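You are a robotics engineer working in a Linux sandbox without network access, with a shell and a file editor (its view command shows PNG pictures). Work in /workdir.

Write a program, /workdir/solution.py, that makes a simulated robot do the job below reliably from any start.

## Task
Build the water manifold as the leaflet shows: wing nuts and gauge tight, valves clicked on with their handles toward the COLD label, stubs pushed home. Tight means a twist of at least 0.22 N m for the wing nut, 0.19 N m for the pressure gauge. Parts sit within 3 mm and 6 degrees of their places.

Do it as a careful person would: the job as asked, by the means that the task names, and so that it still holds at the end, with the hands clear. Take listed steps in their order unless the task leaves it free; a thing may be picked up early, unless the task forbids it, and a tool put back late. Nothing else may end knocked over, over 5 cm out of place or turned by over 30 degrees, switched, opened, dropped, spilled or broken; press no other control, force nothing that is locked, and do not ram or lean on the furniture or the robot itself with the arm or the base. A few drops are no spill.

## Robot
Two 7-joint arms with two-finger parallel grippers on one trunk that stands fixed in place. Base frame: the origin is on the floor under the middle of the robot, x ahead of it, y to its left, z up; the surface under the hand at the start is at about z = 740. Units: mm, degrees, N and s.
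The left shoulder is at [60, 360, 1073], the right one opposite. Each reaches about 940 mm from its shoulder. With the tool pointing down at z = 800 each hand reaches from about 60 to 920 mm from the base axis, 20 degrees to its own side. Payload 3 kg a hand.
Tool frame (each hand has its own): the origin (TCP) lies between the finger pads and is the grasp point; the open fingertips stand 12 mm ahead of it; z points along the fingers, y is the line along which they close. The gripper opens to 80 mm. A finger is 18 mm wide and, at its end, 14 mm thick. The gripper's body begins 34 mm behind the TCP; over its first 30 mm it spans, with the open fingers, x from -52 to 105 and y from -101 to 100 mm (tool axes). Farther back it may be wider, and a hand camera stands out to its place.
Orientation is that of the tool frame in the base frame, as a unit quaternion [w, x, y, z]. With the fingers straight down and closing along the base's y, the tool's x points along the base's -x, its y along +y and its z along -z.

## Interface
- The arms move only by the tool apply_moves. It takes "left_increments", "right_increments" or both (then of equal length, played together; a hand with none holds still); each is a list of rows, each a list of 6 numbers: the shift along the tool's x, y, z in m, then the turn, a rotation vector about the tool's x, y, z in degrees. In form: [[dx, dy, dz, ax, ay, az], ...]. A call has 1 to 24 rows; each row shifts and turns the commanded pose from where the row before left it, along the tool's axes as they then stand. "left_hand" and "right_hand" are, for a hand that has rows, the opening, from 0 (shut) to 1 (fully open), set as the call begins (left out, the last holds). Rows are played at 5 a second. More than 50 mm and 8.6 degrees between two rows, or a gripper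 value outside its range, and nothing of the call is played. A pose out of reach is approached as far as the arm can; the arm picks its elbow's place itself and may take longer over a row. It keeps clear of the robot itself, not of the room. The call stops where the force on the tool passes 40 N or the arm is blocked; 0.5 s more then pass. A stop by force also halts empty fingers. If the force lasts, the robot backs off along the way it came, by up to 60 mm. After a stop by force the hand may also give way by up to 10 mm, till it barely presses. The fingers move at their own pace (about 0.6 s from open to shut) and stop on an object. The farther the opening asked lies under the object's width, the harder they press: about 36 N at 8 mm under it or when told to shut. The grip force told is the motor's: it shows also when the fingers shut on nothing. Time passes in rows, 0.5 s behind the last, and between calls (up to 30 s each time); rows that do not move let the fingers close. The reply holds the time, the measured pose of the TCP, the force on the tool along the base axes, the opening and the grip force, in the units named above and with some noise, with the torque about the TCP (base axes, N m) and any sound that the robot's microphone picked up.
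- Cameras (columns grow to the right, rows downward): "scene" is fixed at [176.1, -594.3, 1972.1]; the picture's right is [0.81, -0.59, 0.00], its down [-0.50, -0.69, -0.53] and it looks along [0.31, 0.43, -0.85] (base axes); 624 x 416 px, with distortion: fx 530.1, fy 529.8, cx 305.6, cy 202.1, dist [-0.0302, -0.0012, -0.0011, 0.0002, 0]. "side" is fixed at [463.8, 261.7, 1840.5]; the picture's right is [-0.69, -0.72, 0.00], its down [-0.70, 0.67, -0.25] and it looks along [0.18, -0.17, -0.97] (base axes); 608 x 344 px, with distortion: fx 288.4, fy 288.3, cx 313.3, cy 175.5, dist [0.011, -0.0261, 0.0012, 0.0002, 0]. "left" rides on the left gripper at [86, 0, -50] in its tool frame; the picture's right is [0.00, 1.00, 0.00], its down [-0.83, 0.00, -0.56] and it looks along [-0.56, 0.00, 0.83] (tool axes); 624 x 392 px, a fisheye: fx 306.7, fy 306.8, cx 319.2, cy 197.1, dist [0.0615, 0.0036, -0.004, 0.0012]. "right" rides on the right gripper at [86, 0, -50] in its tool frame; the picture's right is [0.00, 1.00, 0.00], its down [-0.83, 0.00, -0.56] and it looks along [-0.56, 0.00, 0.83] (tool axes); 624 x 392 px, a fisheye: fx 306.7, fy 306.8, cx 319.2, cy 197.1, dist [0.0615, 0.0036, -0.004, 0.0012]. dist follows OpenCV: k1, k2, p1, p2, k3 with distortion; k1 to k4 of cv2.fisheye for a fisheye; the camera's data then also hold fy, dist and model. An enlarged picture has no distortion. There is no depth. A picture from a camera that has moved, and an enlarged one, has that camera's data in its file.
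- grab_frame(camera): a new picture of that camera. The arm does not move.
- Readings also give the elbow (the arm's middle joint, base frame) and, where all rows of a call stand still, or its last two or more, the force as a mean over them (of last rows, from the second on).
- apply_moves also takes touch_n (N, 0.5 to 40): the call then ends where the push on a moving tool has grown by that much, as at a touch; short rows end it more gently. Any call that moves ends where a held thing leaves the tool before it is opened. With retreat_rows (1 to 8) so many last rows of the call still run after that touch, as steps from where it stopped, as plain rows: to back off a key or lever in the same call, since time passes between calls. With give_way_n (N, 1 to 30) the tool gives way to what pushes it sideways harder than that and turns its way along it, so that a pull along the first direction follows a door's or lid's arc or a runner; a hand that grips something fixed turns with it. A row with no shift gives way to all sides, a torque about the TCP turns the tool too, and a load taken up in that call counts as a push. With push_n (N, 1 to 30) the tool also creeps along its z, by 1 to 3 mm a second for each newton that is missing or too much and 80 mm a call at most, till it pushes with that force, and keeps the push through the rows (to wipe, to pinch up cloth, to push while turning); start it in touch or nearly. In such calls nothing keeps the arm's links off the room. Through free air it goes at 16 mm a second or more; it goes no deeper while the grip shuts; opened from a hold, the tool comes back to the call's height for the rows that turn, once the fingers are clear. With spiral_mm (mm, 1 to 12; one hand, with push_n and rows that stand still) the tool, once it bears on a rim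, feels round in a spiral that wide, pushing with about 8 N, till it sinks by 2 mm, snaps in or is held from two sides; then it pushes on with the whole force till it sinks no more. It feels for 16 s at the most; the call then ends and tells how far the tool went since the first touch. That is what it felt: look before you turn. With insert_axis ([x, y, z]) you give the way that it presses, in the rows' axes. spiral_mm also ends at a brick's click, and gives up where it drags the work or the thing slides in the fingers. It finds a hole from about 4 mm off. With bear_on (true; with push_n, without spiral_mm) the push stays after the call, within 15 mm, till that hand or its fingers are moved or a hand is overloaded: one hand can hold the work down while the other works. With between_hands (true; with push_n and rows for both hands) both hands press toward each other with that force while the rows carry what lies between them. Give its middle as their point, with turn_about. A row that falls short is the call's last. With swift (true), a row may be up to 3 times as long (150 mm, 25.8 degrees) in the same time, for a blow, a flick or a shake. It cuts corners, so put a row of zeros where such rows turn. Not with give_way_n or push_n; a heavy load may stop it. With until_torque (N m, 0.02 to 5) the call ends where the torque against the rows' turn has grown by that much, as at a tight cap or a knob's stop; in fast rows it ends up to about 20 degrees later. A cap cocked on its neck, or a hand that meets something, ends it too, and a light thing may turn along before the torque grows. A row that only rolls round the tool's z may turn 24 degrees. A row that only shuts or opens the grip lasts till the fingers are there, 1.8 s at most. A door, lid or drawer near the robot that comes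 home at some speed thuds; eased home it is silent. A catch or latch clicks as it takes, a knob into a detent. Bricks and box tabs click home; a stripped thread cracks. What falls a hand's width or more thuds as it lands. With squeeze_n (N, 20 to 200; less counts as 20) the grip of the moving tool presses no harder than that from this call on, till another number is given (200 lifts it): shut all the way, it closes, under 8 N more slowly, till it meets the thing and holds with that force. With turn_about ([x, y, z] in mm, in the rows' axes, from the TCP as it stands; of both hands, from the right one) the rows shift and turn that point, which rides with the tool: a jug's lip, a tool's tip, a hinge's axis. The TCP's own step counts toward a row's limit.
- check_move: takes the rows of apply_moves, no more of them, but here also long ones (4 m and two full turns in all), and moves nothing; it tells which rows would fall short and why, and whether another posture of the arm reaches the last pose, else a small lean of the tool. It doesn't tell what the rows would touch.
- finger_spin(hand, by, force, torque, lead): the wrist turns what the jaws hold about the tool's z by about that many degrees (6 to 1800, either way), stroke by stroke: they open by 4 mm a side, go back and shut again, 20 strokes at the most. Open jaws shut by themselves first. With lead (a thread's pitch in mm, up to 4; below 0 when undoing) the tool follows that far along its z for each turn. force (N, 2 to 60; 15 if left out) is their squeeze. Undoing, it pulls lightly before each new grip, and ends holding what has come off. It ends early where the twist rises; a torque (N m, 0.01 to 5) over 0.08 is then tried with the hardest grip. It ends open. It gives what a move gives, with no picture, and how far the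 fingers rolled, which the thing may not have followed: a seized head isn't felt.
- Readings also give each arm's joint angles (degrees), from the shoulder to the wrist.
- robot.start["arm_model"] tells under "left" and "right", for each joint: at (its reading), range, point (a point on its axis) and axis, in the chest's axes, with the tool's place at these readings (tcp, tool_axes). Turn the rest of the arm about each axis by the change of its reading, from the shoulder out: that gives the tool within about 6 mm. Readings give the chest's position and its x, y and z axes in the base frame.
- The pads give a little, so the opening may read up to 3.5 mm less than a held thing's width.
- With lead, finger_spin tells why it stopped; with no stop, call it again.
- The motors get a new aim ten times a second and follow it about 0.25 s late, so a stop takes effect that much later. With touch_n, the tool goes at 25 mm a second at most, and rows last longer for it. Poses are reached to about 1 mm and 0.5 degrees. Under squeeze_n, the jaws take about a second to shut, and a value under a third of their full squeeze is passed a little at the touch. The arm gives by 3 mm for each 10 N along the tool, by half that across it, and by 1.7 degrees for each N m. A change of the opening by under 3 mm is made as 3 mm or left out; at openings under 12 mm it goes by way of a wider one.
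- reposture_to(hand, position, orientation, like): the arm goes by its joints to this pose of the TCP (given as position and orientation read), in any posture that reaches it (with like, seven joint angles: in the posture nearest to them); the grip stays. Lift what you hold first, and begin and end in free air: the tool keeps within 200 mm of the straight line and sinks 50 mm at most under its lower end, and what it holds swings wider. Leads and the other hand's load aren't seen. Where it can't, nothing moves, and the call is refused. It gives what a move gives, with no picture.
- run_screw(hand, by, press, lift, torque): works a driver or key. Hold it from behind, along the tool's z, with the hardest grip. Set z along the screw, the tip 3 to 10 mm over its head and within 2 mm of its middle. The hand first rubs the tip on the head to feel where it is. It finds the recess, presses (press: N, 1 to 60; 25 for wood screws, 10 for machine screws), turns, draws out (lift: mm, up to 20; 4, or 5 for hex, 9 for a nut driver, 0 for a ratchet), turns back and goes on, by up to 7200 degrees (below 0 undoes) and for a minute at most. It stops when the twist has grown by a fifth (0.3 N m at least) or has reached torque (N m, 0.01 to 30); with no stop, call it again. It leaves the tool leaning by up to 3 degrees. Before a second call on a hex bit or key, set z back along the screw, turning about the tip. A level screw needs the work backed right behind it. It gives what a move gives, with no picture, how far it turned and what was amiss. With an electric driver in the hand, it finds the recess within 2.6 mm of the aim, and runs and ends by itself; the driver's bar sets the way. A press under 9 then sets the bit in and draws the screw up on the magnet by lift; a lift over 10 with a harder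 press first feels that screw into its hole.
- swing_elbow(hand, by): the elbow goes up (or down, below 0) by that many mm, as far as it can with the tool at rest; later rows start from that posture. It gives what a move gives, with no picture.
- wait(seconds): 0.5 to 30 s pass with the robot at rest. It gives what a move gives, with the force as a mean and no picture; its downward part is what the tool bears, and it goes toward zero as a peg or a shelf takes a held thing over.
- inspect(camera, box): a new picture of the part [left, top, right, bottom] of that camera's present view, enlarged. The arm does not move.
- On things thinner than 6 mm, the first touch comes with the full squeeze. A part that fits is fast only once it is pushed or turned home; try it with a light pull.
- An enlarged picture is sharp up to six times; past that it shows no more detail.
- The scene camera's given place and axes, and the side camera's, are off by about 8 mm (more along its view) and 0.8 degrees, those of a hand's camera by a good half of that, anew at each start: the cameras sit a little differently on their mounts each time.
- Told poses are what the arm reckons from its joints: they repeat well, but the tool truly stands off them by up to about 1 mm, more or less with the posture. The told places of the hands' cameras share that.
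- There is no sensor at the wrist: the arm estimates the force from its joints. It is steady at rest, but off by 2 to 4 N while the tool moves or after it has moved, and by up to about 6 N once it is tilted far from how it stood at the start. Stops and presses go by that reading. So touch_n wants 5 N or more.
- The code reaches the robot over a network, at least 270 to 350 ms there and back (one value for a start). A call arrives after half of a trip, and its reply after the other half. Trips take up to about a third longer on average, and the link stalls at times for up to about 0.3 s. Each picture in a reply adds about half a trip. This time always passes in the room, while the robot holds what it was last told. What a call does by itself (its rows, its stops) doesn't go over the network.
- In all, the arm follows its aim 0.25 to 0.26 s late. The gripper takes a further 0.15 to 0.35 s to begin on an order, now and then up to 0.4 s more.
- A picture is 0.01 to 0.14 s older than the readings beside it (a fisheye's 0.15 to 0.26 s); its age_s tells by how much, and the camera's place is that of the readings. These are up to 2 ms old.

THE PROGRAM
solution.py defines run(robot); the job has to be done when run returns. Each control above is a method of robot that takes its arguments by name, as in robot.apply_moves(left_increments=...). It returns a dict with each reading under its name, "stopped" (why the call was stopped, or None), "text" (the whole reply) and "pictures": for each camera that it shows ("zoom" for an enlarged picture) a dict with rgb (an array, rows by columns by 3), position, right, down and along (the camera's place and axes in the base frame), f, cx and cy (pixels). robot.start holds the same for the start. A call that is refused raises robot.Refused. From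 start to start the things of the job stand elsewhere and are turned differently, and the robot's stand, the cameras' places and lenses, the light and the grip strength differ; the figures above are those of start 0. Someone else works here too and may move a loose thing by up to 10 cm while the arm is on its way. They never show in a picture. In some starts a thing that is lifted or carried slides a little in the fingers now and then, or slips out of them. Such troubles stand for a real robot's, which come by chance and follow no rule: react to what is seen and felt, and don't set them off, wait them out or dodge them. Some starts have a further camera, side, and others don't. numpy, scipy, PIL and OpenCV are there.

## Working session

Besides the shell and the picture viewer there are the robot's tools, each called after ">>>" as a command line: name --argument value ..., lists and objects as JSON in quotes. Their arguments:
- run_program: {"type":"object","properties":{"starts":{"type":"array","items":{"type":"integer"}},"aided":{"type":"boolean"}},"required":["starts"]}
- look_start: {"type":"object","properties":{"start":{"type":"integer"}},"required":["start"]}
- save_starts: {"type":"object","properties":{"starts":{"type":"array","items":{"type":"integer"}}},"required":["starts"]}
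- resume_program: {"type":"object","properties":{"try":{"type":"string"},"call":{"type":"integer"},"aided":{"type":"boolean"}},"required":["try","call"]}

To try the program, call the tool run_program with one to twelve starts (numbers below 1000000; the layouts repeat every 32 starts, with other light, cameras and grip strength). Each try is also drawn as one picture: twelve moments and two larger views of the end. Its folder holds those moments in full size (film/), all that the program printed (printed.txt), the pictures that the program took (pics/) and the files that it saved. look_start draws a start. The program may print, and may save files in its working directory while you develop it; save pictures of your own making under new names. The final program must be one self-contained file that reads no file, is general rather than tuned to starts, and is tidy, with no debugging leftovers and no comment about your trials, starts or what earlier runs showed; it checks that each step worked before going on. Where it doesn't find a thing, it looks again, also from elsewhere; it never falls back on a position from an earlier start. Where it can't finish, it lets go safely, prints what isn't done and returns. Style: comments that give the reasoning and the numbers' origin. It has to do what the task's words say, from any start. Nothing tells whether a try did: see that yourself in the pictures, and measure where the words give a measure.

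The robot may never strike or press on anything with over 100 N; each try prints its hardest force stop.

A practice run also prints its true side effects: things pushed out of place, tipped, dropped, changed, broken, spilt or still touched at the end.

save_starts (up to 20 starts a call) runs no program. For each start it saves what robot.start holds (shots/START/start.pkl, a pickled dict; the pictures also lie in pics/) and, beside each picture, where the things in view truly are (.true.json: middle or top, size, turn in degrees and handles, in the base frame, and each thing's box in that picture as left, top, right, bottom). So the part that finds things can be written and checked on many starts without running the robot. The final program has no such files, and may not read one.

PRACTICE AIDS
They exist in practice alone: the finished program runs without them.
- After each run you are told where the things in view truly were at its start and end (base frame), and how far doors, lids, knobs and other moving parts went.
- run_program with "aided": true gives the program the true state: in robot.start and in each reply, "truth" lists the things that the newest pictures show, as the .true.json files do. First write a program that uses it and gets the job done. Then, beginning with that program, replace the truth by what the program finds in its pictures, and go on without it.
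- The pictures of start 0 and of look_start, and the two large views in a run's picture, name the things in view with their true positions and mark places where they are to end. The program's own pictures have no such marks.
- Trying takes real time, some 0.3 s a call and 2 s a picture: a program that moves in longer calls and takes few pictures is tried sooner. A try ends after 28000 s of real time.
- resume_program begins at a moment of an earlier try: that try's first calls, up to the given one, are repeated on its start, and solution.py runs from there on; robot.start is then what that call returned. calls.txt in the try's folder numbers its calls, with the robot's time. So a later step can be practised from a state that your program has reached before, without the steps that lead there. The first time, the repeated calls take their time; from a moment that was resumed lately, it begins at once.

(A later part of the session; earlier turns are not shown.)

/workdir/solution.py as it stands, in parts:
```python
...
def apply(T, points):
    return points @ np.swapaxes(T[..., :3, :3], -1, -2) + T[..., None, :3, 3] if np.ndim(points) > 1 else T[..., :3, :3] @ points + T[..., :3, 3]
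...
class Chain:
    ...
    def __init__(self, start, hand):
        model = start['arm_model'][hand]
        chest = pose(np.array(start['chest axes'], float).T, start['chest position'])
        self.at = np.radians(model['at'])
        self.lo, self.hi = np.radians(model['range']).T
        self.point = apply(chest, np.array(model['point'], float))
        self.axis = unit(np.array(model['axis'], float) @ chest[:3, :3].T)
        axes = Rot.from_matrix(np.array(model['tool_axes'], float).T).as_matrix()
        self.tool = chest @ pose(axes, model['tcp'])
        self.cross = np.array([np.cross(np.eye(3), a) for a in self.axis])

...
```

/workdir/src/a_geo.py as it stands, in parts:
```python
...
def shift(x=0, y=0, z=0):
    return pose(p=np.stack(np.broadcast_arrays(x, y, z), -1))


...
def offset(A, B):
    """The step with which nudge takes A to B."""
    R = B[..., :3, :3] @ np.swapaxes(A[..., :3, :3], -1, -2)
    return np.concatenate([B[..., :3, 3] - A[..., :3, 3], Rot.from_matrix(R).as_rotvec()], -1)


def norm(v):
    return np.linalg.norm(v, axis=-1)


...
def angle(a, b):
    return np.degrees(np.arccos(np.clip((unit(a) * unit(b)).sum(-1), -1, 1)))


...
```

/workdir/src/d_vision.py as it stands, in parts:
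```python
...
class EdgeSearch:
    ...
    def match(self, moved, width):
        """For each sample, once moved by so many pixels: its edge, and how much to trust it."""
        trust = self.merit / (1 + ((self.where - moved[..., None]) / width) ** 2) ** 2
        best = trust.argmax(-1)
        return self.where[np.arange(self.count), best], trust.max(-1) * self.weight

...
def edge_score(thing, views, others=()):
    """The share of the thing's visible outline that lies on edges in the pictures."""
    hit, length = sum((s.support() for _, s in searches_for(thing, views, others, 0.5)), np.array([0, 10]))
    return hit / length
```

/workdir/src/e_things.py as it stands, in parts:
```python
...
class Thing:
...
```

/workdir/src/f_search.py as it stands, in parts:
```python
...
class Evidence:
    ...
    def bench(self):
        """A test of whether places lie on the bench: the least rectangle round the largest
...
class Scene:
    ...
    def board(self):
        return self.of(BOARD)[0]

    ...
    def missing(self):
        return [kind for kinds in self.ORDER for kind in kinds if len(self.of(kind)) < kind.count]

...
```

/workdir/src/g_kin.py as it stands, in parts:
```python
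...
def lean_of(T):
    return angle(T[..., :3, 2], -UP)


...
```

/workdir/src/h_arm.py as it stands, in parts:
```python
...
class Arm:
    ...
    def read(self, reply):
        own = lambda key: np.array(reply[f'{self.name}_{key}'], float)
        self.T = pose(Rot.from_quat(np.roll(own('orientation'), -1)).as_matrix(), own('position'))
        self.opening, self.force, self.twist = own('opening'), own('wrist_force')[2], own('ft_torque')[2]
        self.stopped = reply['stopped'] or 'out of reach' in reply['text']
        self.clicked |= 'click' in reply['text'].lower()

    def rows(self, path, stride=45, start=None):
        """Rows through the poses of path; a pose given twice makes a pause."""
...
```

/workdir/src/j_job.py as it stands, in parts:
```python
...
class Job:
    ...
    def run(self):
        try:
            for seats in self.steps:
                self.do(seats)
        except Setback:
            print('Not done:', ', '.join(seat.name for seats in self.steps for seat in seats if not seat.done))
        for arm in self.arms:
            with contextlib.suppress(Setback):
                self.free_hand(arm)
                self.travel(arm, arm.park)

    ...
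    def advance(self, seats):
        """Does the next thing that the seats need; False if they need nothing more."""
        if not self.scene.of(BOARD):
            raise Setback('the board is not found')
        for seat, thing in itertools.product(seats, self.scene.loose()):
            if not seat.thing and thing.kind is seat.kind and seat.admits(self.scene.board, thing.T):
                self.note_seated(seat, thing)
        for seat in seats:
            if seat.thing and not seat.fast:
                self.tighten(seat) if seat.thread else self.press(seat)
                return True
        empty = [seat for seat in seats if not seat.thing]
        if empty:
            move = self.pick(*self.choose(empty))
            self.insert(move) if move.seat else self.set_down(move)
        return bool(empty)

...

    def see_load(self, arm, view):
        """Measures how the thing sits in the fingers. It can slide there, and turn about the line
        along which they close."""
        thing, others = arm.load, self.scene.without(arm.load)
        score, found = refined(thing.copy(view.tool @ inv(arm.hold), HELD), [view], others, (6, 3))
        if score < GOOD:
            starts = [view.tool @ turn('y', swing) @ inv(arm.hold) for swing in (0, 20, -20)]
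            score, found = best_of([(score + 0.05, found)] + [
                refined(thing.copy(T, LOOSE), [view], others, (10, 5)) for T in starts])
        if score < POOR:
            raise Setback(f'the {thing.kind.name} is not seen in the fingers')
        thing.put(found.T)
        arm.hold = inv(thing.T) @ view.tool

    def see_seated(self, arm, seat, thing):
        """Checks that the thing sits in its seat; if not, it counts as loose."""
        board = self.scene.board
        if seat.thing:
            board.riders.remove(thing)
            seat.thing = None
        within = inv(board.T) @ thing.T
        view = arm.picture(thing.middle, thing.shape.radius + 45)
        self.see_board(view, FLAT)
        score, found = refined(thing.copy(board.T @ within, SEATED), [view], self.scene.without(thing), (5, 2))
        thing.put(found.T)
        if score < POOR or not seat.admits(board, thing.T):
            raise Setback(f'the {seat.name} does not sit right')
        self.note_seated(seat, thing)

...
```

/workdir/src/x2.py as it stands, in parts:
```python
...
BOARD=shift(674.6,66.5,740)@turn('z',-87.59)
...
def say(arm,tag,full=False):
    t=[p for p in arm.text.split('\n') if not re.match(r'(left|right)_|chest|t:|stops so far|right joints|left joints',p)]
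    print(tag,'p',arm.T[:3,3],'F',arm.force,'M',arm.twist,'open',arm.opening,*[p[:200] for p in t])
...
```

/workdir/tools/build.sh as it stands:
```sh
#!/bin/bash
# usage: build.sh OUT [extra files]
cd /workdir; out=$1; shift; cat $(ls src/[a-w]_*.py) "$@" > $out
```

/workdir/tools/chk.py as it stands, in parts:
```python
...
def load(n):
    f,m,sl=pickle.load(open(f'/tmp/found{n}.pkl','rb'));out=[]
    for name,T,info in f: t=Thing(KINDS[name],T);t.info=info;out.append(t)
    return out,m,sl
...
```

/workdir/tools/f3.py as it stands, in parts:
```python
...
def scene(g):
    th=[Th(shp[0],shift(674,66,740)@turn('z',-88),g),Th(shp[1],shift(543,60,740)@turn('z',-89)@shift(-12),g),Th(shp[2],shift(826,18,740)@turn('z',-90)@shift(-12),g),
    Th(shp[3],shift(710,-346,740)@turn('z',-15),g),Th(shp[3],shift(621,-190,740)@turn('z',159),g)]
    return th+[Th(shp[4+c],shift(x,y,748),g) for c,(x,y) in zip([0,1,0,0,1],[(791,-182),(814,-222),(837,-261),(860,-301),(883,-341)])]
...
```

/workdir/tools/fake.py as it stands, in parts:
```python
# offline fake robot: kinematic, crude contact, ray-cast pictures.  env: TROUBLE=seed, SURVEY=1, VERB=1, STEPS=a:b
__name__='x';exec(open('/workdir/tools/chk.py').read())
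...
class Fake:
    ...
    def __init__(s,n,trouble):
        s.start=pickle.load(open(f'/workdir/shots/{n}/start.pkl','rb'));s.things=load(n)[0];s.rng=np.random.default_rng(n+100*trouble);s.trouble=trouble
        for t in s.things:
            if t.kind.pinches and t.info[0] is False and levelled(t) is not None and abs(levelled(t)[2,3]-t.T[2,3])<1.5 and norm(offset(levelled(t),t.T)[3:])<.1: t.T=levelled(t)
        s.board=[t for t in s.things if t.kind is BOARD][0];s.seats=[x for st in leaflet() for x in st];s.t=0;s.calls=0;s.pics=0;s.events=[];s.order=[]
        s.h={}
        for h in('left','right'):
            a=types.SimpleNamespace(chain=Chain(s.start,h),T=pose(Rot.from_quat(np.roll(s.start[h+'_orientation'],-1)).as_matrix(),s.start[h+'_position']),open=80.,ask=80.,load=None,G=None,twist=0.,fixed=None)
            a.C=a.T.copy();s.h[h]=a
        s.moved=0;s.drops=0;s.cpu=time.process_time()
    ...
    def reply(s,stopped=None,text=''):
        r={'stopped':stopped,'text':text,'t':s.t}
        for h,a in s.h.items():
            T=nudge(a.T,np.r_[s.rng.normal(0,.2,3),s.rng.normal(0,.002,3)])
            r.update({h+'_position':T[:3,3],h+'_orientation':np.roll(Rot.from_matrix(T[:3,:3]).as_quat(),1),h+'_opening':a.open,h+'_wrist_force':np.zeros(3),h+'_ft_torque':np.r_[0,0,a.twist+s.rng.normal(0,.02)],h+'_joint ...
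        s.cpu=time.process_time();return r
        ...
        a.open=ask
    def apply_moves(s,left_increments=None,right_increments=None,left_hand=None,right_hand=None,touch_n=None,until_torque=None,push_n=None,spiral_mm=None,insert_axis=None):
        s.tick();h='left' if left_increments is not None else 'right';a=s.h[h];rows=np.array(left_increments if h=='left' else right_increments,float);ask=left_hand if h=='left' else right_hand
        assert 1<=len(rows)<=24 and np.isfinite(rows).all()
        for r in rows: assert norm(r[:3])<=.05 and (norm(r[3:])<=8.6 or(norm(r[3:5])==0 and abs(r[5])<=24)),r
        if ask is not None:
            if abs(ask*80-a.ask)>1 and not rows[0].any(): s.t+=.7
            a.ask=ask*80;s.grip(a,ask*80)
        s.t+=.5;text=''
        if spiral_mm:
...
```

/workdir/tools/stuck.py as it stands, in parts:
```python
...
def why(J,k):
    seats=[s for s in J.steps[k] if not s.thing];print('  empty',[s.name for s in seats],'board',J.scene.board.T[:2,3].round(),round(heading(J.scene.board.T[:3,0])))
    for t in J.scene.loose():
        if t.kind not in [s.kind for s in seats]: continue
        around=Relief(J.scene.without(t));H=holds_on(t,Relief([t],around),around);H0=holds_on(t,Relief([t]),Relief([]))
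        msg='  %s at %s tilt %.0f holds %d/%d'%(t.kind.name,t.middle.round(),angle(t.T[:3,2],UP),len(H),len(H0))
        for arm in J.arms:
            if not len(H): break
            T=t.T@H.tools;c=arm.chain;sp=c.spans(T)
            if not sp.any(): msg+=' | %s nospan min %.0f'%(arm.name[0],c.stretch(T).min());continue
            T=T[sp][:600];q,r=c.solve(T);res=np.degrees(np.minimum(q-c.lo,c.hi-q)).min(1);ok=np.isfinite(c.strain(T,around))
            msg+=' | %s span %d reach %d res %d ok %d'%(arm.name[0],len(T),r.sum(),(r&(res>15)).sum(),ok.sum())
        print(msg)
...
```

```bash
cd /workdir; cat > src/z_dev.py <<'E'


# ---- development logging (not part of the final program) ----
import pickle,re,time,traceback,os
np.set_printoptions(precision=1,suppress=True,linewidth=200)
CAP_SETBACKS,CAP_T,RESUME=3,2200,None
KINDS={k.name:k for k in [BOARD,LEAFLET,RACK,STRAP,NUT,GAUGE,PEG_BOARD,STAND,*MANIFOLD.values(),*VALVE.values(),*STUB.values()]}
def six(A,B): return offset(A,B)*[1,1,1,57.3,57.3,57.3]
class Abort(Exception): pass
class Proxy:
    def __init__(s,r):
        s.r,s.start,s.Refused,s.n,s.t,s.rec,s.f=r,r.start,r.Refused,0,r.start['t'],[],open('log.txt','w');s.job=None;s.cpu=time.process_time()
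    def log(s,*a): print(*a,file=s.f,flush=True)
    def __getattr__(s,name):
        def call(**k):
            cpu=time.process_time()-s.cpu;s.n+=1
            if s.t>CAP_T: raise Abort('time')
            r=getattr(s.r,name)(**k);s.t=r.get('t',s.t)
            if name=='inspect':
                s.log('#%d cpu %.1f pic %s %s'%(s.n,cpu,k['camera'],k['box']));s.rec.append((s.n,name,k,dump(s.job)))
            else:
                h='left' if 'left_increments' in k else 'right';rows=np.array(k.get(h+'_increments',[[0]*6]))
                odd=[p[:260] for p in r['text'].split('\n') if not re.match(r'(left|right)_|chest|t:|stops so far',p)]
                s.log('#%d cpu %.1f t %.1f %s n%d d%.0f a%.0f'%(s.n,cpu,s.t,h[0],len(rows),1000*norm(rows[:,:3]).sum(),norm(rows[:,3:]).sum()),
                      {a.replace(h+'_',''):np.round(b,2).tolist() for a,b in k.items() if 'incr' not in a} or '','p',np.array(r[h+'_position']),'F',np.array(r[h+'_wrist_force']),'Mz %.2f o %.1f'%(r[h+'_ft_torque'][2],r[h+'_opening']),
                      'q',np.round(r[h+'_joint angles']).astype(int).tolist(),*odd)
                s.rec.append((s.n,name,k,{a:b for a,b in r.items() if a!='pictures'}))
            s.cpu=time.process_time();return r
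        return call
def dump(J):
    th=J.scene.things;ix=lambda t:th.index(t) if t in th else None
    return dict(things=[(t.kind.name,t.T,t.give) for t in th],seats=[(ix(x.thing),x.fast) for x in sum(J.steps,[])],surveys=J.surveys,
                arms=[(a.mount,a.wood,a.aim,ix(a.load),a.hold,a.opening) for a in J.arms],bench=J.scene.bench and [c.cell_contents for c in J.scene.bench.__closure__ or []])
def restore(J,d):
    th=J.scene.things=[Thing(KINDS[n],T,g) for n,T,g in d['things']];J.surveys=d['surveys']
    for x,(i,fast) in zip(sum(J.steps,[]),d['seats']):
        x.fast=fast
        if i is not None: x.thing=th[i];J.scene.board.riders.append(th[i])
    for a,(a.mount,a.wood,a.aim,i,a.hold,a.opening) in zip(J.arms,d['arms']): a.load=None if i is None else th[i]
    if d['bench']:
        into,size=d['bench']
        J.scene.bench=lambda x,y,margin=0:(np.abs(apply(into,np.stack(np.broadcast_arrays(x,y,0),-1))[...,:2])<np.array(size)/2-margin).all(-1)
def run(robot):
    global refined
    if 'arm_model' not in robot.start or not robot.start.get('pictures',{}).get('left'):
        st=pickle.load(open(f'/workdir/runs/{RESUME[0]}/start.pkl','rb'));robot.start={**st,**robot.start,'pictures':st['pictures']}
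    pickle.dump(robot.start,open('start.pkl','wb'))
    R=Proxy(robot);J=R.job=Job(R);states={};quiet=[0];count=[0];brief=[]
    if RESUME and R.t>0: restore(J,pickle.load(open(f'/workdir/runs/{RESUME[0]}/rec.pkl','rb'))[1][RESUME[1]]);R.n=RESUME[1]
    plain=refined
    def refined(thing,views,others,reaches):
        T=thing.T;r=plain(thing,views,others,reaches)
        if not quiet[0]: R.log('      fit %s %s q %.2f e %.2f'%(thing.kind.name,reaches,r[0],edge_score(thing,views,others) if thing.kind is BOARD else 0),six(T@shift(*thing.shape.middle),thing.T@shift(*thing.shape.middle)))
        return r
    def name(a):
        if isinstance(a,Move): return '%s %s at %s lean %.0f/%.0f to %s %s cost %.1f'%(a.arm.name,a.thing.kind.name,a.thing.middle,lean_of(a.thing.T@a.hold),lean_of(a.end@a.hold),a.end[:3,3],a.seat.name if a.seat else 'bench',a.cost)
        return getattr(a,'name','')
    def trace(m):
        f=getattr(J,m)
        def g(*a,**k):
            if m=='advance': states[R.n]=dump(J)
            R.log('==',m,'@%d t %.0f'%(R.n,R.t),*[name(x) for x in a]);quiet[0]+=m=='survey'
            if m in('insert','set_down','shove','tighten','press','survey'): brief.append('%s@%.0f'%(m[:3],R.t))
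            try: return f(*a,**k)
            except Setback as e:
                if not hasattr(e,'seen'):
                    e.seen=1;count[0]+=1;R.log('!! SETBACK',e);print('at call %d t %.0f'%(R.n,R.t),end=' ')
                    if count[0]>CAP_SETBACKS: raise Abort(str(e))
                raise
            finally:
                quiet[0]-=m=='survey'
                if m=='survey':
                    for t in J.scene.things: R.log('   ',t.kind.name,t.middle,'tilt %.0f'%angle(t.T[:3,2],UP))
                    R.log('    missing',[k.name for k in J.scene.missing()],'mounts',[six(np.eye(4),x.mount) for x in J.arms])
        setattr(J,m,g)
    for m in('advance','survey','pick','set_down','shove','insert','press','push','tighten','free_hand','see_seated','see_load','line_up'):
        if hasattr(J,m): trace(m)
    try: J.run()
    except Abort as e: print('ABORT',e)
    except Exception: traceback.print_exc(file=R.f);print(traceback.format_exc()[-600:])
    pickle.dump((R.rec,states),open('rec.pkl','wb'))
    print('end t %.0f calls %d setbacks %d done %d/17'%(R.t,R.n,count[0],sum(x.done for x in sum(J.steps,[]))))
E
tools/build.sh solution.py src/z_dev.py; cat > /tmp/t.py <<'E'
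import sys;sys.argv=sys.argv[:1]
exec(open('/workdir/tools/fake.py').read())
exec(open('/workdir/src/z_dev.py').read())
os.chdir('/tmp');CAP_T=230
run(Fake(0,0))
E
time python3 /tmp/t.py; cut -c1-220 /tmp/log.txt | tail -70
```

```text
ABORT time
end t 232 calls 90 setbacks 0 done 4/17
      fit board (6, 3) q 0.49 e 0.65 [-0.2  0.  -0.6  0.   0.2  0. ]
#58 cpu 0.3 t 156.4 r n3 d28 a1 {'touch_n': 8} p [669.8 188.  823. ] F [0. 0. 0.] Mz 0.01 o 22.8 q [0, 0, 0, 0, 0, 0, 0] 
== line_up @58 t 156 right strap at the closed end
#59 cpu 0.0 pic right [124, 4, 512, 392]
== see_load @59 t 156 right 
      fit strap (6, 3) q 0.82 e 0.00 [-0.  -0.   0.  -0.1 -0.1  0.1]
      fit board (3,) q 0.48 e 0.68 [ 0.  -0.  -0.7  0.   0.3 -0.1]
#60 cpu 0.2 t 160.8 r n15 d29 a0 {'touch_n': 8} p [669.9 188.8 797.6] F [0. 0. 0.] Mz 0.02 o 22.8 q [0, 0, 0, 0, 0, 0, 0] 
#61 cpu 0.0 t 162.5 r n1 d0 a0 {'hand': 0.41} p [669.7 188.  797.7] F [0. 0. 0.] Mz -0.00 o 32.8 q [0, 0, 0, 0, 0, 0, 0] 
#62 cpu 0.0 t 164.4 r n5 d52 a0  p [669.1 188.2 849.8] F [0. 0. 0.] Mz 0.01 o 32.8 q [0, 0, 0, 0, 0, 0, 0] 
== see_seated @62 t 164 right strap at the closed end 
#63 cpu 0.0 pic right [130, 15, 507, 392]
      fit board (6, 3) q 0.50 e 0.67 [ 0.2 -0.  -0.6 -0.   0.1  0.1]
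      fit strap (5, 2) q 0.85 e 0.00 [ 0.1 -0.  -0.  -0.1  0.1 -0. ]
== advance @63 t 164 
== pick @63 t 164  right strap at [ 621.2 -189.6  747.6] lean 0/0 to [680.2 -55.5 780.4] strap at the inlet end cost 2.6
#64 cpu 0.5 t 169.5 r n16 d385 a115 {'hand': 1.0} p [ 621.4 -189.6  827.1] F [0. 0. 0.] Mz 0.00 o 80.0 q [0, 0, 0, 0, 0, 0, 0] 
#65 cpu 0.0 pic right [155, 29, 483, 357]
      fit strap (10, 5) q 0.76 e 0.00 [ 0.3 -0.1 -0.3  0.1 -0.1  0. ]
      fit strap (6, 3) q 0.76 e 0.00 [-0.  -0.  -0.8  0.  -0.   0. ]
#66 cpu 0.2 t 174.7 r n7 d73 a0 {'touch_n': 8, 'hand': 0.42} p [ 621.3 -189.2  753.8] F [0. 0. 0.] Mz 0.01 o 34.0 q [0, 0, 0, 0, 0, 0, 0] 
#67 cpu 0.0 t 176.5 r n1 d0 a0 {'hand': 0.0} p [ 621.5 -189.7  754.3] F [0. 0. 0.] Mz 0.00 o 22.8 q [0, 0, 0, 0, 0, 0, 0] 
== insert @67 t 176 right strap at [ 621.4 -189.7  747.4] lean 0/0 to [680.2 -55.5 780.4] strap at the inlet end cost 1.5
#68 cpu 0.0 t 180.0 r n13 d231 a66  p [680.3 -55.4 847.6] F [0. 0. 0.] Mz 0.00 o 22.8 q [0, 0, 0, 0, 0, 0, 0] 
== line_up @68 t 180 right strap at the inlet end
#69 cpu 0.0 pic right [125, 3, 513, 391]
== see_load @69 t 180 right 
      fit strap (6, 3) q 0.67 e 0.00 [-0.  -0.  -0.1  0.   0.1 -0. ]
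      fit board (6, 3) q 0.47 e 0.77 [ 0.2 -0.  -0.9 -0.1 -0.1 -0.1]
#70 cpu 0.4 t 183.2 r n3 d27 a0 {'touch_n': 8} p [680.5 -55.1 821.5] F [0. 0. 0.] Mz 0.00 o 22.8 q [0, 0, 0, 0, 0, 0, 0] 
== line_up @70 t 183 right strap at the inlet end
#71 cpu 0.0 pic right [124, 4, 512, 392]
== see_load @71 t 183 right 
      fit strap (6, 3) q 0.69 e 0.00 [-0.1 -0.   0.  -0.1  0.1 -0. ]
      fit board (3,) q 0.48 e 0.78 [-0.3  0.1 -0.6  0.   0.2  0. ]
#72 cpu 0.3 t 187.6 r n15 d29 a0 {'touch_n': 8} p [680.7 -55.5 795.9] F [0. 0. 0.] Mz 0.05 o 22.8 q [0, 0, 0, 0, 0, 0, 0] 
#73 cpu 0.0 t 189.4 r n1 d0 a0 {'hand': 0.41} p [680.1 -55.3 795.6] F [0. 0. 0.] Mz 0.04 o 32.8 q [0, 0, 0, 0, 0, 0, 0] 
#74 cpu 0.0 t 191.3 r n5 d52 a0  p [680.2 -55.8 847.4] F [0. 0. 0.] Mz 0.01 o 32.8 q [0, 0, 0, 0, 0, 0, 0] 
== see_seated @74 t 191 right strap at the inlet end 
#75 cpu 0.0 pic right [125, 4, 513, 392]
      fit board (6, 3) q 0.48 e 0.76 [ 0.  -0.  -0.4  0.1  0.3  0. ]
      fit strap (5, 2) q 0.73 e 0.00 [ 0.1  0.  -0.1  0.1 -0.2 -0. ]
== advance @75 t 191 
== advance @75 t 191 
== pick @75 t 191  right wing nut at [ 516.5 -286.2  748.4] lean 0/0 to [ 533.7 -214.8  748.9] bench cost 12.6
#76 cpu 1.0 t 195.4 r n9 d292 a51 {'hand': 1.0} p [ 512.9 -291.2  826.9] F [0. 0. 0.] Mz 0.02 o 80.0 q [0, 0, 0, 0, 0, 0, 0] 
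#77 cpu 0.0 pic right [217, 102, 420, 305]
      fit wing nut (10, 5) q 0.70 e 0.00 [ 0.1  0.  -0.1  0.1 -0.  -0.1]
      fit wing nut (6, 3) q 0.70 e 0.00 [-0.  -0.1 -0.6  0.  -0.  -0. ]
#78 cpu 0.4 t 200.9 r n7 d73 a0 {'touch_n': 8, 'hand': 0.67} p [ 513.1 -291.3  754.2] F [0. 0. 0.] Mz 0.00 o 53.6 q [0, 0, 0, 0, 0, 0, 0] 
#79 cpu 0.0 t 202.6 r n1 d0 a0 {'hand': 0.0} p [ 512.8 -291.2  753.9] F [0. 0. 0.] Mz 0.01 o 42.4 q [0, 0, 0, 0, 0, 0, 0] 
== set_down @79 t 203 right wing nut at [ 516.6 -286.2  748.3] lean 0/0 to [ 533.7 -214.8  748.9] bench cost 12.0
#80 cpu 0.0 t 204.9 r n7 d138 a16  p [ 527.8 -230.8  829.7] F [0. 0. 0.] Mz -0.01 o 42.4 q [0, 0, 0, 0, 0, 0, 0] 
#81 cpu 0.0 pic right [187, 129, 450, 392]
== see_load @81 t 205 right 
      fit wing nut (6, 3) q 0.54 e 0.00 [-0.  -0.1 -0.   0.1 -0.   0.1]
#82 cpu 0.1 t 210.1 r n7 d77 a0 {'touch_n': 8} p [ 528.1 -230.4  754. ] F [0. 0. 0.] Mz -0.04 o 42.4 q [0, 0, 0, 0, 0, 0, 0] 
#83 cpu 0.0 t 211.8 r n1 d0 a0 {'hand': 0.66} p [ 528.2 -231.   753.9] F [0. 0. 0.] Mz 0.02 o 52.4 q [0, 0, 0, 0, 0, 0, 0] 
#84 cpu 0.0 t 213.7 r n5 d73 a0  p [ 527.8 -230.9  827.3] F [0. 0. 0.] Mz 0.03 o 52.4 q [0, 0, 0, 0, 0, 0, 0] 
== advance @84 t 214 
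== pick @84 t 214  right wing nut at [ 530.2 -224.7  748.9] lean 45/45 to [669.8 188.2 805.2] wing nut at the closed end cost 8.9
#85 cpu 0.2 t 219.6 r n24 d28 a186 {'hand': 1.0} p [ 527.9 -230.   829.9] F [0. 0. 0.] Mz -0.02 o 80.0 q [0, 0, 0, 0, 0, 0, 0] 
#86 cpu 0.0 pic right [228, 197, 409, 378]
      fit wing nut (10, 5) q 0.80 e 0.00 [ 0.   0.2 -0.5  0.1  0.1 -0.2]
      fit wing nut (6, 3) q 0.80 e 0.00 [ 0.   0.  -0.4  0.1 -0.   0. ]
#87 cpu 0.1 t 224.8 r n7 d73 a0 {'touch_n': 8, 'hand': 0.67} p [ 528.  -230.2  756.7] F [0. 0. 0.] Mz -0.02 o 53.6 q [0, 0, 0, 0, 0, 0, 0] 
#88 cpu 0.0 t 226.5 r n1 d0 a0 {'hand': 0.0} p [ 528.3 -230.4  756.9] F [0. 0. 0.] Mz 0.01 o 42.4 q [0, 0, 0, 0, 0, 0, 0] 
== insert @88 t 227 right wing nut at [ 530.2 -224.6  748.5] lean 45/45 to [669.8 188.2 805.2] wing nut at the closed end cost 7.6
#89 cpu 0.0 t 232.0 r n23 d515 a144  p [661.9 185.5 854.7] F [0. 0. 0.] Mz -0.01 o 42.4 q [0, 0, 0, 0, 0, 0, 0] 
== line_up @89 t 232 right wing nut at the closed end
real	0m54.090s
user	0m49.605s
sys	0m3.765s
```

>>> run_program --starts '[0,5,44,45]'

```text
start 0: the program ran to its end; ended at 613 s after 259 calls; force stops 0; side effects: none; picture: runs/027_start0/film.png
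truly, at the start (base frame, mm): manifold backboard middle [674.0, 66.0, 775.0], turned -88.0 degrees; cold manifold middle [543.0, 60.0, 761.0], turned -89.0 degrees; pipe stub middle [791.0, -182.0, 793.0], turned -60.0 degrees; pipe stub middle [837.0, -261.0, 793.0], turned -60.0 degrees; pipe stub middle [860.0, -301.0, 793.0], turned -60.0 degrees; hot manifold middle [826.0, 18.0, 761.0], turned -90.0 degrees; pipe stub middle [814.0, -222.0, 793.0], turned -60.0 degrees; pipe stub middle [883.0, -341.0, 793.0], turned -60.0 degrees; clamp strap middle [710.0, -346.0, 748.0], turned -15.0 degrees; clamp strap middle [621.0, -190.0, 748.0], turned 159.0 degrees; shutoff valve middle [516.0, 479.0, 756.0], turned 155.0 degrees; shutoff valve middle [595.0, 335.0, 760.0], turned -38.0 degrees; shutoff valve middle [587.0, 397.0, 761.0], turned -108.0 degrees; shutoff valve middle [819.0, 250.0, 751.0], turned -90.0 degrees; shutoff valve middle [516.0, 390.0, 751.0], turned 115.0 degrees; wing nut middle [516.0, -286.0, 749.0], turned -37.0 degrees
truly, at the end (base frame, mm): manifold backboard middle [675.0, 66.0, 775.0], turned -88.0 degrees; cold manifold middle [634.0, 52.0, 785.0], turned -88.0 degrees; pipe stub middle [791.0, -182.0, 793.0], turned -60.0 degrees; pipe stub middle [837.0, -261.0, 793.0], turned -60.0 degrees; pipe stub middle [860.0, -301.0, 793.0], turned -60.0 degrees; hot manifold middle [717.0, 56.0, 785.0], turned -88.0 degrees; pipe stub middle [814.0, -222.0, 793.0], turned -60.0 degrees; pipe stub middle [883.0, -341.0, 793.0], turned -60.0 degrees; clamp strap middle [680.0, -55.0, 789.0], turned 92.0 degrees; clamp strap middle [671.0, 187.0, 789.0], turned 92.0 degrees; shutoff valve middle [516.0, 479.0, 756.0], turned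 155.0 degrees; shutoff valve middle [595.0, 335.0, 760.0], turned -38.0 degrees; shutoff valve middle [587.0, 397.0, 761.0], turned -108.0 degrees; shutoff valve middle [819.0, 250.0, 751.0], turned -90.0 degrees; shutoff valve middle [516.0, 390.0, 751.0], turned 115.0 degrees; wing nut middle [589.0, -206.0, 747.0], turned -111.0 degrees
at call 31 t 99 Setback: the left hand was stopped on its way
at call 205 t 493 Setback: the right hand was stopped on its way
at call 232 t 538 Setback: no way to bring the wing nut at the inlet end
at call 259 t 612 ABORT no way to take the wing nut
end t 612 calls 259 setbacks 4 done 5/17

start 5: the program ran to its end; ended at 1394 s after 569 calls; force stops 0; side effects: none; picture: runs/027_start5/film.png
truly, at the start (base frame, mm): manifold backboard middle [616.0, -44.0, 775.0], turned -91.0 degrees; cold manifold middle [751.0, -59.0, 761.0], turned -90.0 degrees; pipe stub middle [709.0, -260.0, 793.0], turned -92.0 degrees; pipe stub middle [705.0, -352.0, 793.0], turned -92.0 degrees; pipe stub middle [703.0, -398.0, 793.0], turned -92.0 degrees; hot manifold middle [799.0, 101.0, 761.0], turned -89.0 degrees; pipe stub middle [707.0, -306.0, 793.0], turned -92.0 degrees; pipe stub middle [701.0, -444.0, 793.0], turned -92.0 degrees; clamp strap middle [852.0, -475.0, 748.0], turned -23.0 degrees; clamp strap middle [501.0, -270.0, 748.0], turned 63.0 degrees; shutoff valve middle [651.0, 356.0, 751.0], turned -135.0 degrees; shutoff valve middle [445.0, -12.0, 751.0], turned 113.0 degrees; shutoff valve middle [551.0, 441.0, 751.0], turned 2.0 degrees; shutoff valve middle [472.0, 276.0, 751.0], turned 94.0 degrees; shutoff valve middle [458.0, 42.0, 751.0], turned 93.0 degrees; wing nut middle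 [591.0, -508.0, 749.0], turned -175.0 degrees
truly, at the end (base frame, mm): manifold backboard middle [612.0, -46.0, 775.0], turned -91.0 degrees; cold manifold middle [569.0, -57.0, 785.0], turned -91.0 degrees; pipe stub middle [709.0, -260.0, 793.0], turned -92.0 degrees; pipe stub middle [705.0, -352.0, 793.0], turned -92.0 degrees; pipe stub middle [703.0, -398.0, 793.0], turned -92.0 degrees; hot manifold middle [653.0, -58.0, 785.0], turned -91.0 degrees; pipe stub middle [707.0, -306.0, 793.0], turned -92.0 degrees; pipe stub middle [701.0, -444.0, 793.0], turned -92.0 degrees; clamp strap middle [613.0, 77.0, 789.0], turned 90.0 degrees; clamp strap middle [611.0, -167.0, 789.0], turned 89.0 degrees; shutoff valve middle [564.0, -71.0, 820.0], turned -84.0 degrees; shutoff valve middle [565.0, 30.0, 820.0], turned -91.0 degrees; shutoff valve middle [564.0, -20.0, 820.0], turned -91.0 degrees; shutoff valve middle [472.0, 276.0, 751.0], turned 94.0 degrees; shutoff valve middle [649.0, 4.0, 825.0], turned -85.0 degrees; wing nut middle [613.0, 76.0, 808.0], turned -124.0 degrees
at call 27 t 82 Setback: the cold manifold is not where it was
at call 365 t 872 Setback: the blue valve is not where it was
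at call 487 t 1182 Setback: the cold valve 3 does not sit right
at call 569 t 1394 ABORT the hot valve 1 does not sit right
end t 1394 calls 569 setbacks 4 done 9/17

start 44: the program ran to its end; ended at 1160 s after 492 calls; force stops 0; side effects: none; picture: runs/027_start44/film.png
truly, at the start (base frame, mm): manifold backboard middle [661.0, 11.0, 775.0], turned -93.0 degrees; cold manifold middle [789.0, 5.0, 761.0], turned -91.0 degrees; pipe stub middle [812.0, -242.0, 793.0], turned -86.0 degrees; pipe stub middle [818.0, -334.0, 793.0], turned -86.0 degrees; pipe stub middle [821.0, -380.0, 793.0], turned -86.0 degrees; hot manifold middle [851.0, 10.0, 761.0], turned -92.0 degrees; pipe stub middle [815.0, -288.0, 793.0], turned -86.0 degrees; pipe stub middle [824.0, -426.0, 793.0], turned -86.0 degrees; clamp strap middle [632.0, -251.0, 748.0], turned -95.0 degrees; clamp strap middle [687.0, -509.0, 748.0], turned 109.0 degrees; shutoff valve middle [819.0, 276.0, 751.0], turned 163.0 degrees; shutoff valve middle [482.0, 161.0, 751.0], turned -166.0 degrees; shutoff valve middle [583.0, 480.0, 751.0], turned 163.0 degrees; shutoff valve middle [590.0, 281.0, 761.0], turned 95.0 degrees; shutoff valve middle [519.0, 71.0, 751.0], turned 69.0 degrees; wing nut middle [548.0, -330.0, 749.0], turned 97.0 degrees
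truly, at the end (base frame, mm): manifold backboard middle [660.0, 15.0, 775.0], turned -95.0 degrees; cold manifold middle [617.0, 7.0, 785.0], turned -95.0 degrees; pipe stub middle [812.0, -242.0, 793.0], turned -86.0 degrees; pipe stub middle [818.0, -334.0, 793.0], turned -86.0 degrees; pipe stub middle [821.0, -380.0, 793.0], turned -86.0 degrees; hot manifold middle [701.0, 0.0, 785.0], turned -95.0 degrees; pipe stub middle [815.0, -288.0, 793.0], turned -86.0 degrees; pipe stub middle [824.0, -426.0, 793.0], turned -86.0 degrees; clamp strap middle [672.0, 136.0, 789.0], turned 84.0 degrees; clamp strap middle [649.0, -106.0, 789.0], turned 85.0 degrees; shutoff valve middle [615.0, 43.0, 820.0], turned -85.0 degrees; shutoff valve middle [463.0, 44.0, 751.0], turned 88.0 degrees; shutoff valve middle [620.0, 93.0, 820.0], turned -90.0 degrees; shutoff valve middle [701.0, 62.0, 820.0], turned -95.0 degrees; shutoff valve middle [519.0, 71.0, 751.0], turned 69.0 degrees; wing nut middle [671.0, 137.0, 808.0], turned 47.0 degrees
at call 56 t 155 Setback: the fingers met something at the strap
at call 201 t 480 Setback: the fingers met something at the wing nut
at call 429 t 994 Setback: the left hand was stopped on its way
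at call 492 t 1159 ABORT the cold valve 2 does not sit right
end t 1159 calls 492 setbacks 4 done 9/17

start 45: the program ran to its end; ended at 1177 s after 498 calls; force stops 0; side effects: none; picture: runs/027_start45/film.png
truly, at the start (base frame, mm): manifold backboard middle [488.0, -7.0, 775.0], turned -175.0 degrees; cold manifold middle [740.0, 0.0, 761.0], turned -103.0 degrees; pipe stub middle [650.0, -191.0, 793.0], turned -82.0 degrees; pipe stub middle [663.0, -282.0, 793.0], turned -82.0 degrees; pipe stub middle [669.0, -328.0, 793.0], turned -82.0 degrees; hot manifold middle [833.0, -41.0, 761.0], turned 92.0 degrees; pipe stub middle [656.0, -237.0, 793.0], turned -82.0 degrees; pipe stub middle [676.0, -373.0, 793.0], turned -82.0 degrees; clamp strap middle [484.0, -292.0, 748.0], turned -14.0 degrees; clamp strap middle [839.0, -366.0, 748.0], turned 50.0 degrees; shutoff valve middle [486.0, 291.0, 751.0], turned -10.0 degrees; shutoff valve middle [562.0, 374.0, 761.0], turned 47.0 degrees; shutoff valve middle [641.0, 183.0, 751.0], turned 113.0 degrees; shutoff valve middle [665.0, 406.0, 751.0], turned -140.0 degrees; shutoff valve middle [459.0, 368.0, 751.0], turned -73.0 degrees; wing nut middle [570.0, -328.0, 749.0], turned 73.0 degrees
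truly, at the end (base frame, mm): manifold backboard middle [486.0, -6.0, 775.0], turned -176.0 degrees; cold manifold middle [471.0, 35.0, 785.0], turned -175.0 degrees; pipe stub middle [650.0, -191.0, 793.0], turned -82.0 degrees; pipe stub middle [663.0, -282.0, 793.0], turned -82.0 degrees; pipe stub middle [669.0, -328.0, 793.0], turned -82.0 degrees; hot manifold middle [477.0, -49.0, 785.0], turned -176.0 degrees; pipe stub middle [656.0, -237.0, 793.0], turned -82.0 degrees; pipe stub middle [676.0, -373.0, 793.0], turned -82.0 degrees; clamp strap middle [608.0, 4.0, 789.0], turned 4.0 degrees; clamp strap middle [365.0, -15.0, 789.0], turned 4.0 degrees; shutoff valve middle [486.0, 291.0, 751.0], turned -10.0 degrees; shutoff valve middle [557.0, 48.0, 820.0], turned -177.0 degrees; shutoff valve middle [507.0, 44.0, 820.0], turned -175.0 degrees; shutoff valve middle [538.0, -38.0, 820.0], turned -175.0 degrees; shutoff valve middle [459.0, 368.0, 751.0], turned -73.0 degrees; wing nut middle [607.0, 3.0, 808.0], turned 140.0 degrees
at call 386 t 914 Setback: the left hand was stopped on its way
at call 445 t 1049 Setback: no way to bring the cold valve 3
at call 471 t 1100 Setback: no way to bring the cold valve 3
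at call 498 t 1177 ABORT no way to take the blue valve
end t 1177 calls 498 setbacks 4 done 10/17
```

```bash
cd /workdir
grep -h "^#" runs/027*/log.txt | sed 's/.*q \[[^]]*\]//' | grep -v "^#" | sed 's/[0-9.-]\+/N/g' | sort | uniq -c | sort -rn | cut -c1-330; grep -B7 "SETBACK" runs/027_start0/log.txt | cut -c1-330
```

```text
    706  left joints allow a turn about the tool's z of: [N, N]
    608  right joints allow a turn about the tool's z of: [N, N]
     44  left joints allow a turn about the tool's z of: [N, N] stopped in row N (left hand): the force on the tool changed by as much as was asked; the commanded pose now lies on the row's line, as far along as the tool got
     27  right joints allow a turn about the tool's z of: [N, N] stopped in row N (right hand): the force on the tool changed by as much as was asked; the commanded pose now lies on the row's line, as far along as the tool got
      8  left joints allow a turn about the tool's z of: [N, N] heard: snap stopped in row N (left hand): the force on the tool changed by as much as was asked; the commanded pose now lies on the row's line, as far along as the tool got
      5  right joints allow a turn about the tool's z of: [N, N] stopped in row N (right hand): the torque grew by the amount asked; the commanded pose is now the measured one
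      5  left joints allow a turn about the tool's z of: [N, N] stopped in row N (left hand): the torque grew by the amount asked; the commanded pose is now the measured one
      3  left joints allow a turn about the tool's z of: [N, N] stopped in row N (left hand): the held thing left the tool; the commanded pose is now the measured one
      1  right joints allow a turn about the tool's z of: [N, N] stopped in row N (right hand): the held thing left the tool; the commanded pose is now the measured one
      1  right joints allow a turn about the tool's z of: [N, N] heard: snap stopped in row N (right hand): the force on the tool changed by as much as was asked; the commanded pose now lies on the row's line, as far along as the tool got
      1  left joints allow a turn about the tool's z of: [N, N] the left tool went since the first touch: [N, N, N]
      fit cold manifold (10, 5) q 0.58 e 0.00 [-0.3  0.6  0.4 -0.   0.  -0. ]
      fit cold manifold (6, 3) q 0.42 e 0.00 [-0.   0.3  0.4  0.2  0.1  0. ]
      fit cold manifold (6, 3) q 0.58 e 0.00 [-0.  0.  1. -0. -0.  0.]
#29 cpu 0.5 t 95.7 l n7 d75 a0 {'touch_n': 8, 'hand': 0.48} p [542.7  72.5 754.7] F [-0.5 -0.6 -1.1] Mz 0.17 o 37.8 q [20, 36, 10, 122, -14, 23, -48] left joints allow a turn about the tool's z of: [190.0, -220.0]
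#30 cpu 0.0 t 97.2 l n1 d0 a0 {'hand': 0.0} p [542.8  72.4 754.9] F [ 0.  -0.5 -1.1] Mz -0.01 o 27.8 q [20, 36, 10, 122, -14, 24, -48] left joints allow a turn about the tool's z of: [190.0, -220.0]
== insert @30 t 97 left cold manifold at [542.7  60.7 762. ] lean 0/0 to [632.9  64.6 764.1] cold manifold cost 2.3
#31 cpu 0.0 t 98.8 l n7 d171 a2  p [552.6  71.6 828.8] F [-1.5 -0.2 -0.9] Mz -0.19 o 0.0 q [16, 27, 13, 122, -11, 32, -51] left joints allow a turn about the tool's z of: [190.0, -210.0] stopped in row 4 (left hand): the held thing left the tool; the commanded pose is now the measured one
!! SETBACK the left hand was stopped on its way
--
#202 cpu 0.0 pic right [214, 100, 416, 302]
      fit wing nut (10, 5) q 0.58 e 0.00 [-0.6  0.7  0.2  0.2 -0.4  0.4]
      fit wing nut (6, 3) q 0.57 e 0.00 [ 0.   0.   0.5  0.1 -0.1  0.1]
#203 cpu 0.3 t 488.6 r n7 d77 a0 {'touch_n': 8, 'hand': 0.67} p [ 512.5 -291.   753.8] F [-0.5  2.2 -1.7] Mz -0.02 o 53.8 q [-19, 29, 21, 140, -39, 16, -16] right joints allow a turn about the tool's z of: [210.0, -210.0]
#204 cpu 0.0 t 490.6 r n1 d0 a0 {'hand': 0.0} p [ 512.4 -291.   753.6] F [-0.4  2.1 -1.7] Mz -0.04 o 42.2 q [-19, 29, 21, 140, -39, 16, -16] right joints allow a turn about the tool's z of: [210.0, -210.0]
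== set_down @204 t 491 right wing nut at [ 516.4 -285.2  749.4] lean 0/0 to [ 563.7 -199.8  748.9] bench cost 11.5
#205 cpu 0.0 t 492.9 r n7 d161 a16  p [ 558.3 -216.7  827.7] F [0.5 3.  0.1] Mz -0.01 o 32.3 q [-24, 26, 37, 132, -31, 31, -32] right joints allow a turn about the tool's z of: [210.0, -200.0] stopped in row 7 (right hand): the held thing left the tool; the commanded pose is now the measured one
!! SETBACK the right hand was stopped on its way
--
    blue valve [594.7 335.9 762. ] tilt 92
    blue valve [516.2 479.7 757.6] tilt 108
    wing nut [670.6 188.3 809.1] tilt 0
    wing nut [ 589.8 -205.2  748.2] tilt 121
    rack [ 837.6 -260.8  756.5] tilt 0
    missing [] mounts [array([ 0.3, -3.2, -9.4, -0.2,  0.3,  0.2]), array([ 0. , -4.2, -5.9, -0. ,  0. , -0.4])]
== advance @232 t 538 
!! SETBACK no way to bring the wing nut at the inlet end
--
== advance @256 t 595 
== pick @256 t 595  right wing nut at [ 590.6 -206.2  748.8] lean 45/45 to [680.4 -55.6 806.1] wing nut at the inlet end cost 9.2
#257 cpu 10.2 t 611.1 r n24 d413 a195 {'hand': 1.0} p [ 605.3 -218.9  833.5] F [-1.2  0.  -1.7] Mz 0.09 o 80.0 q [-35, 65, 58, 88, -26, 89, 40] right joints allow a turn about the tool's z of: [100.0, -260.0]
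#258 cpu 0.0 t 612.4 r n2 d14 a8 {'hand': 1.0} p [ 596.5 -208.5  829.1] F [-1.  -0.1 -1.2] Mz 0.01 o 80.0 q [-33, 65, 57, 88, -24, 90, 47] right joints allow a turn about the tool's z of: [90.0, -270.0]
#259 cpu 0.0 pic right [228, 195, 410, 377]
      fit wing nut (10, 5) q 0.35 e 0.00 [ 1.1  0.8 -6.8  3.1 26.3 -1.5]
      fit wing nut (6, 3) q 0.19 e 0.00 [ 1.7 -2.2  0.   0.  -0.  -7.4]
!! SETBACK no way to take the wing nut
```

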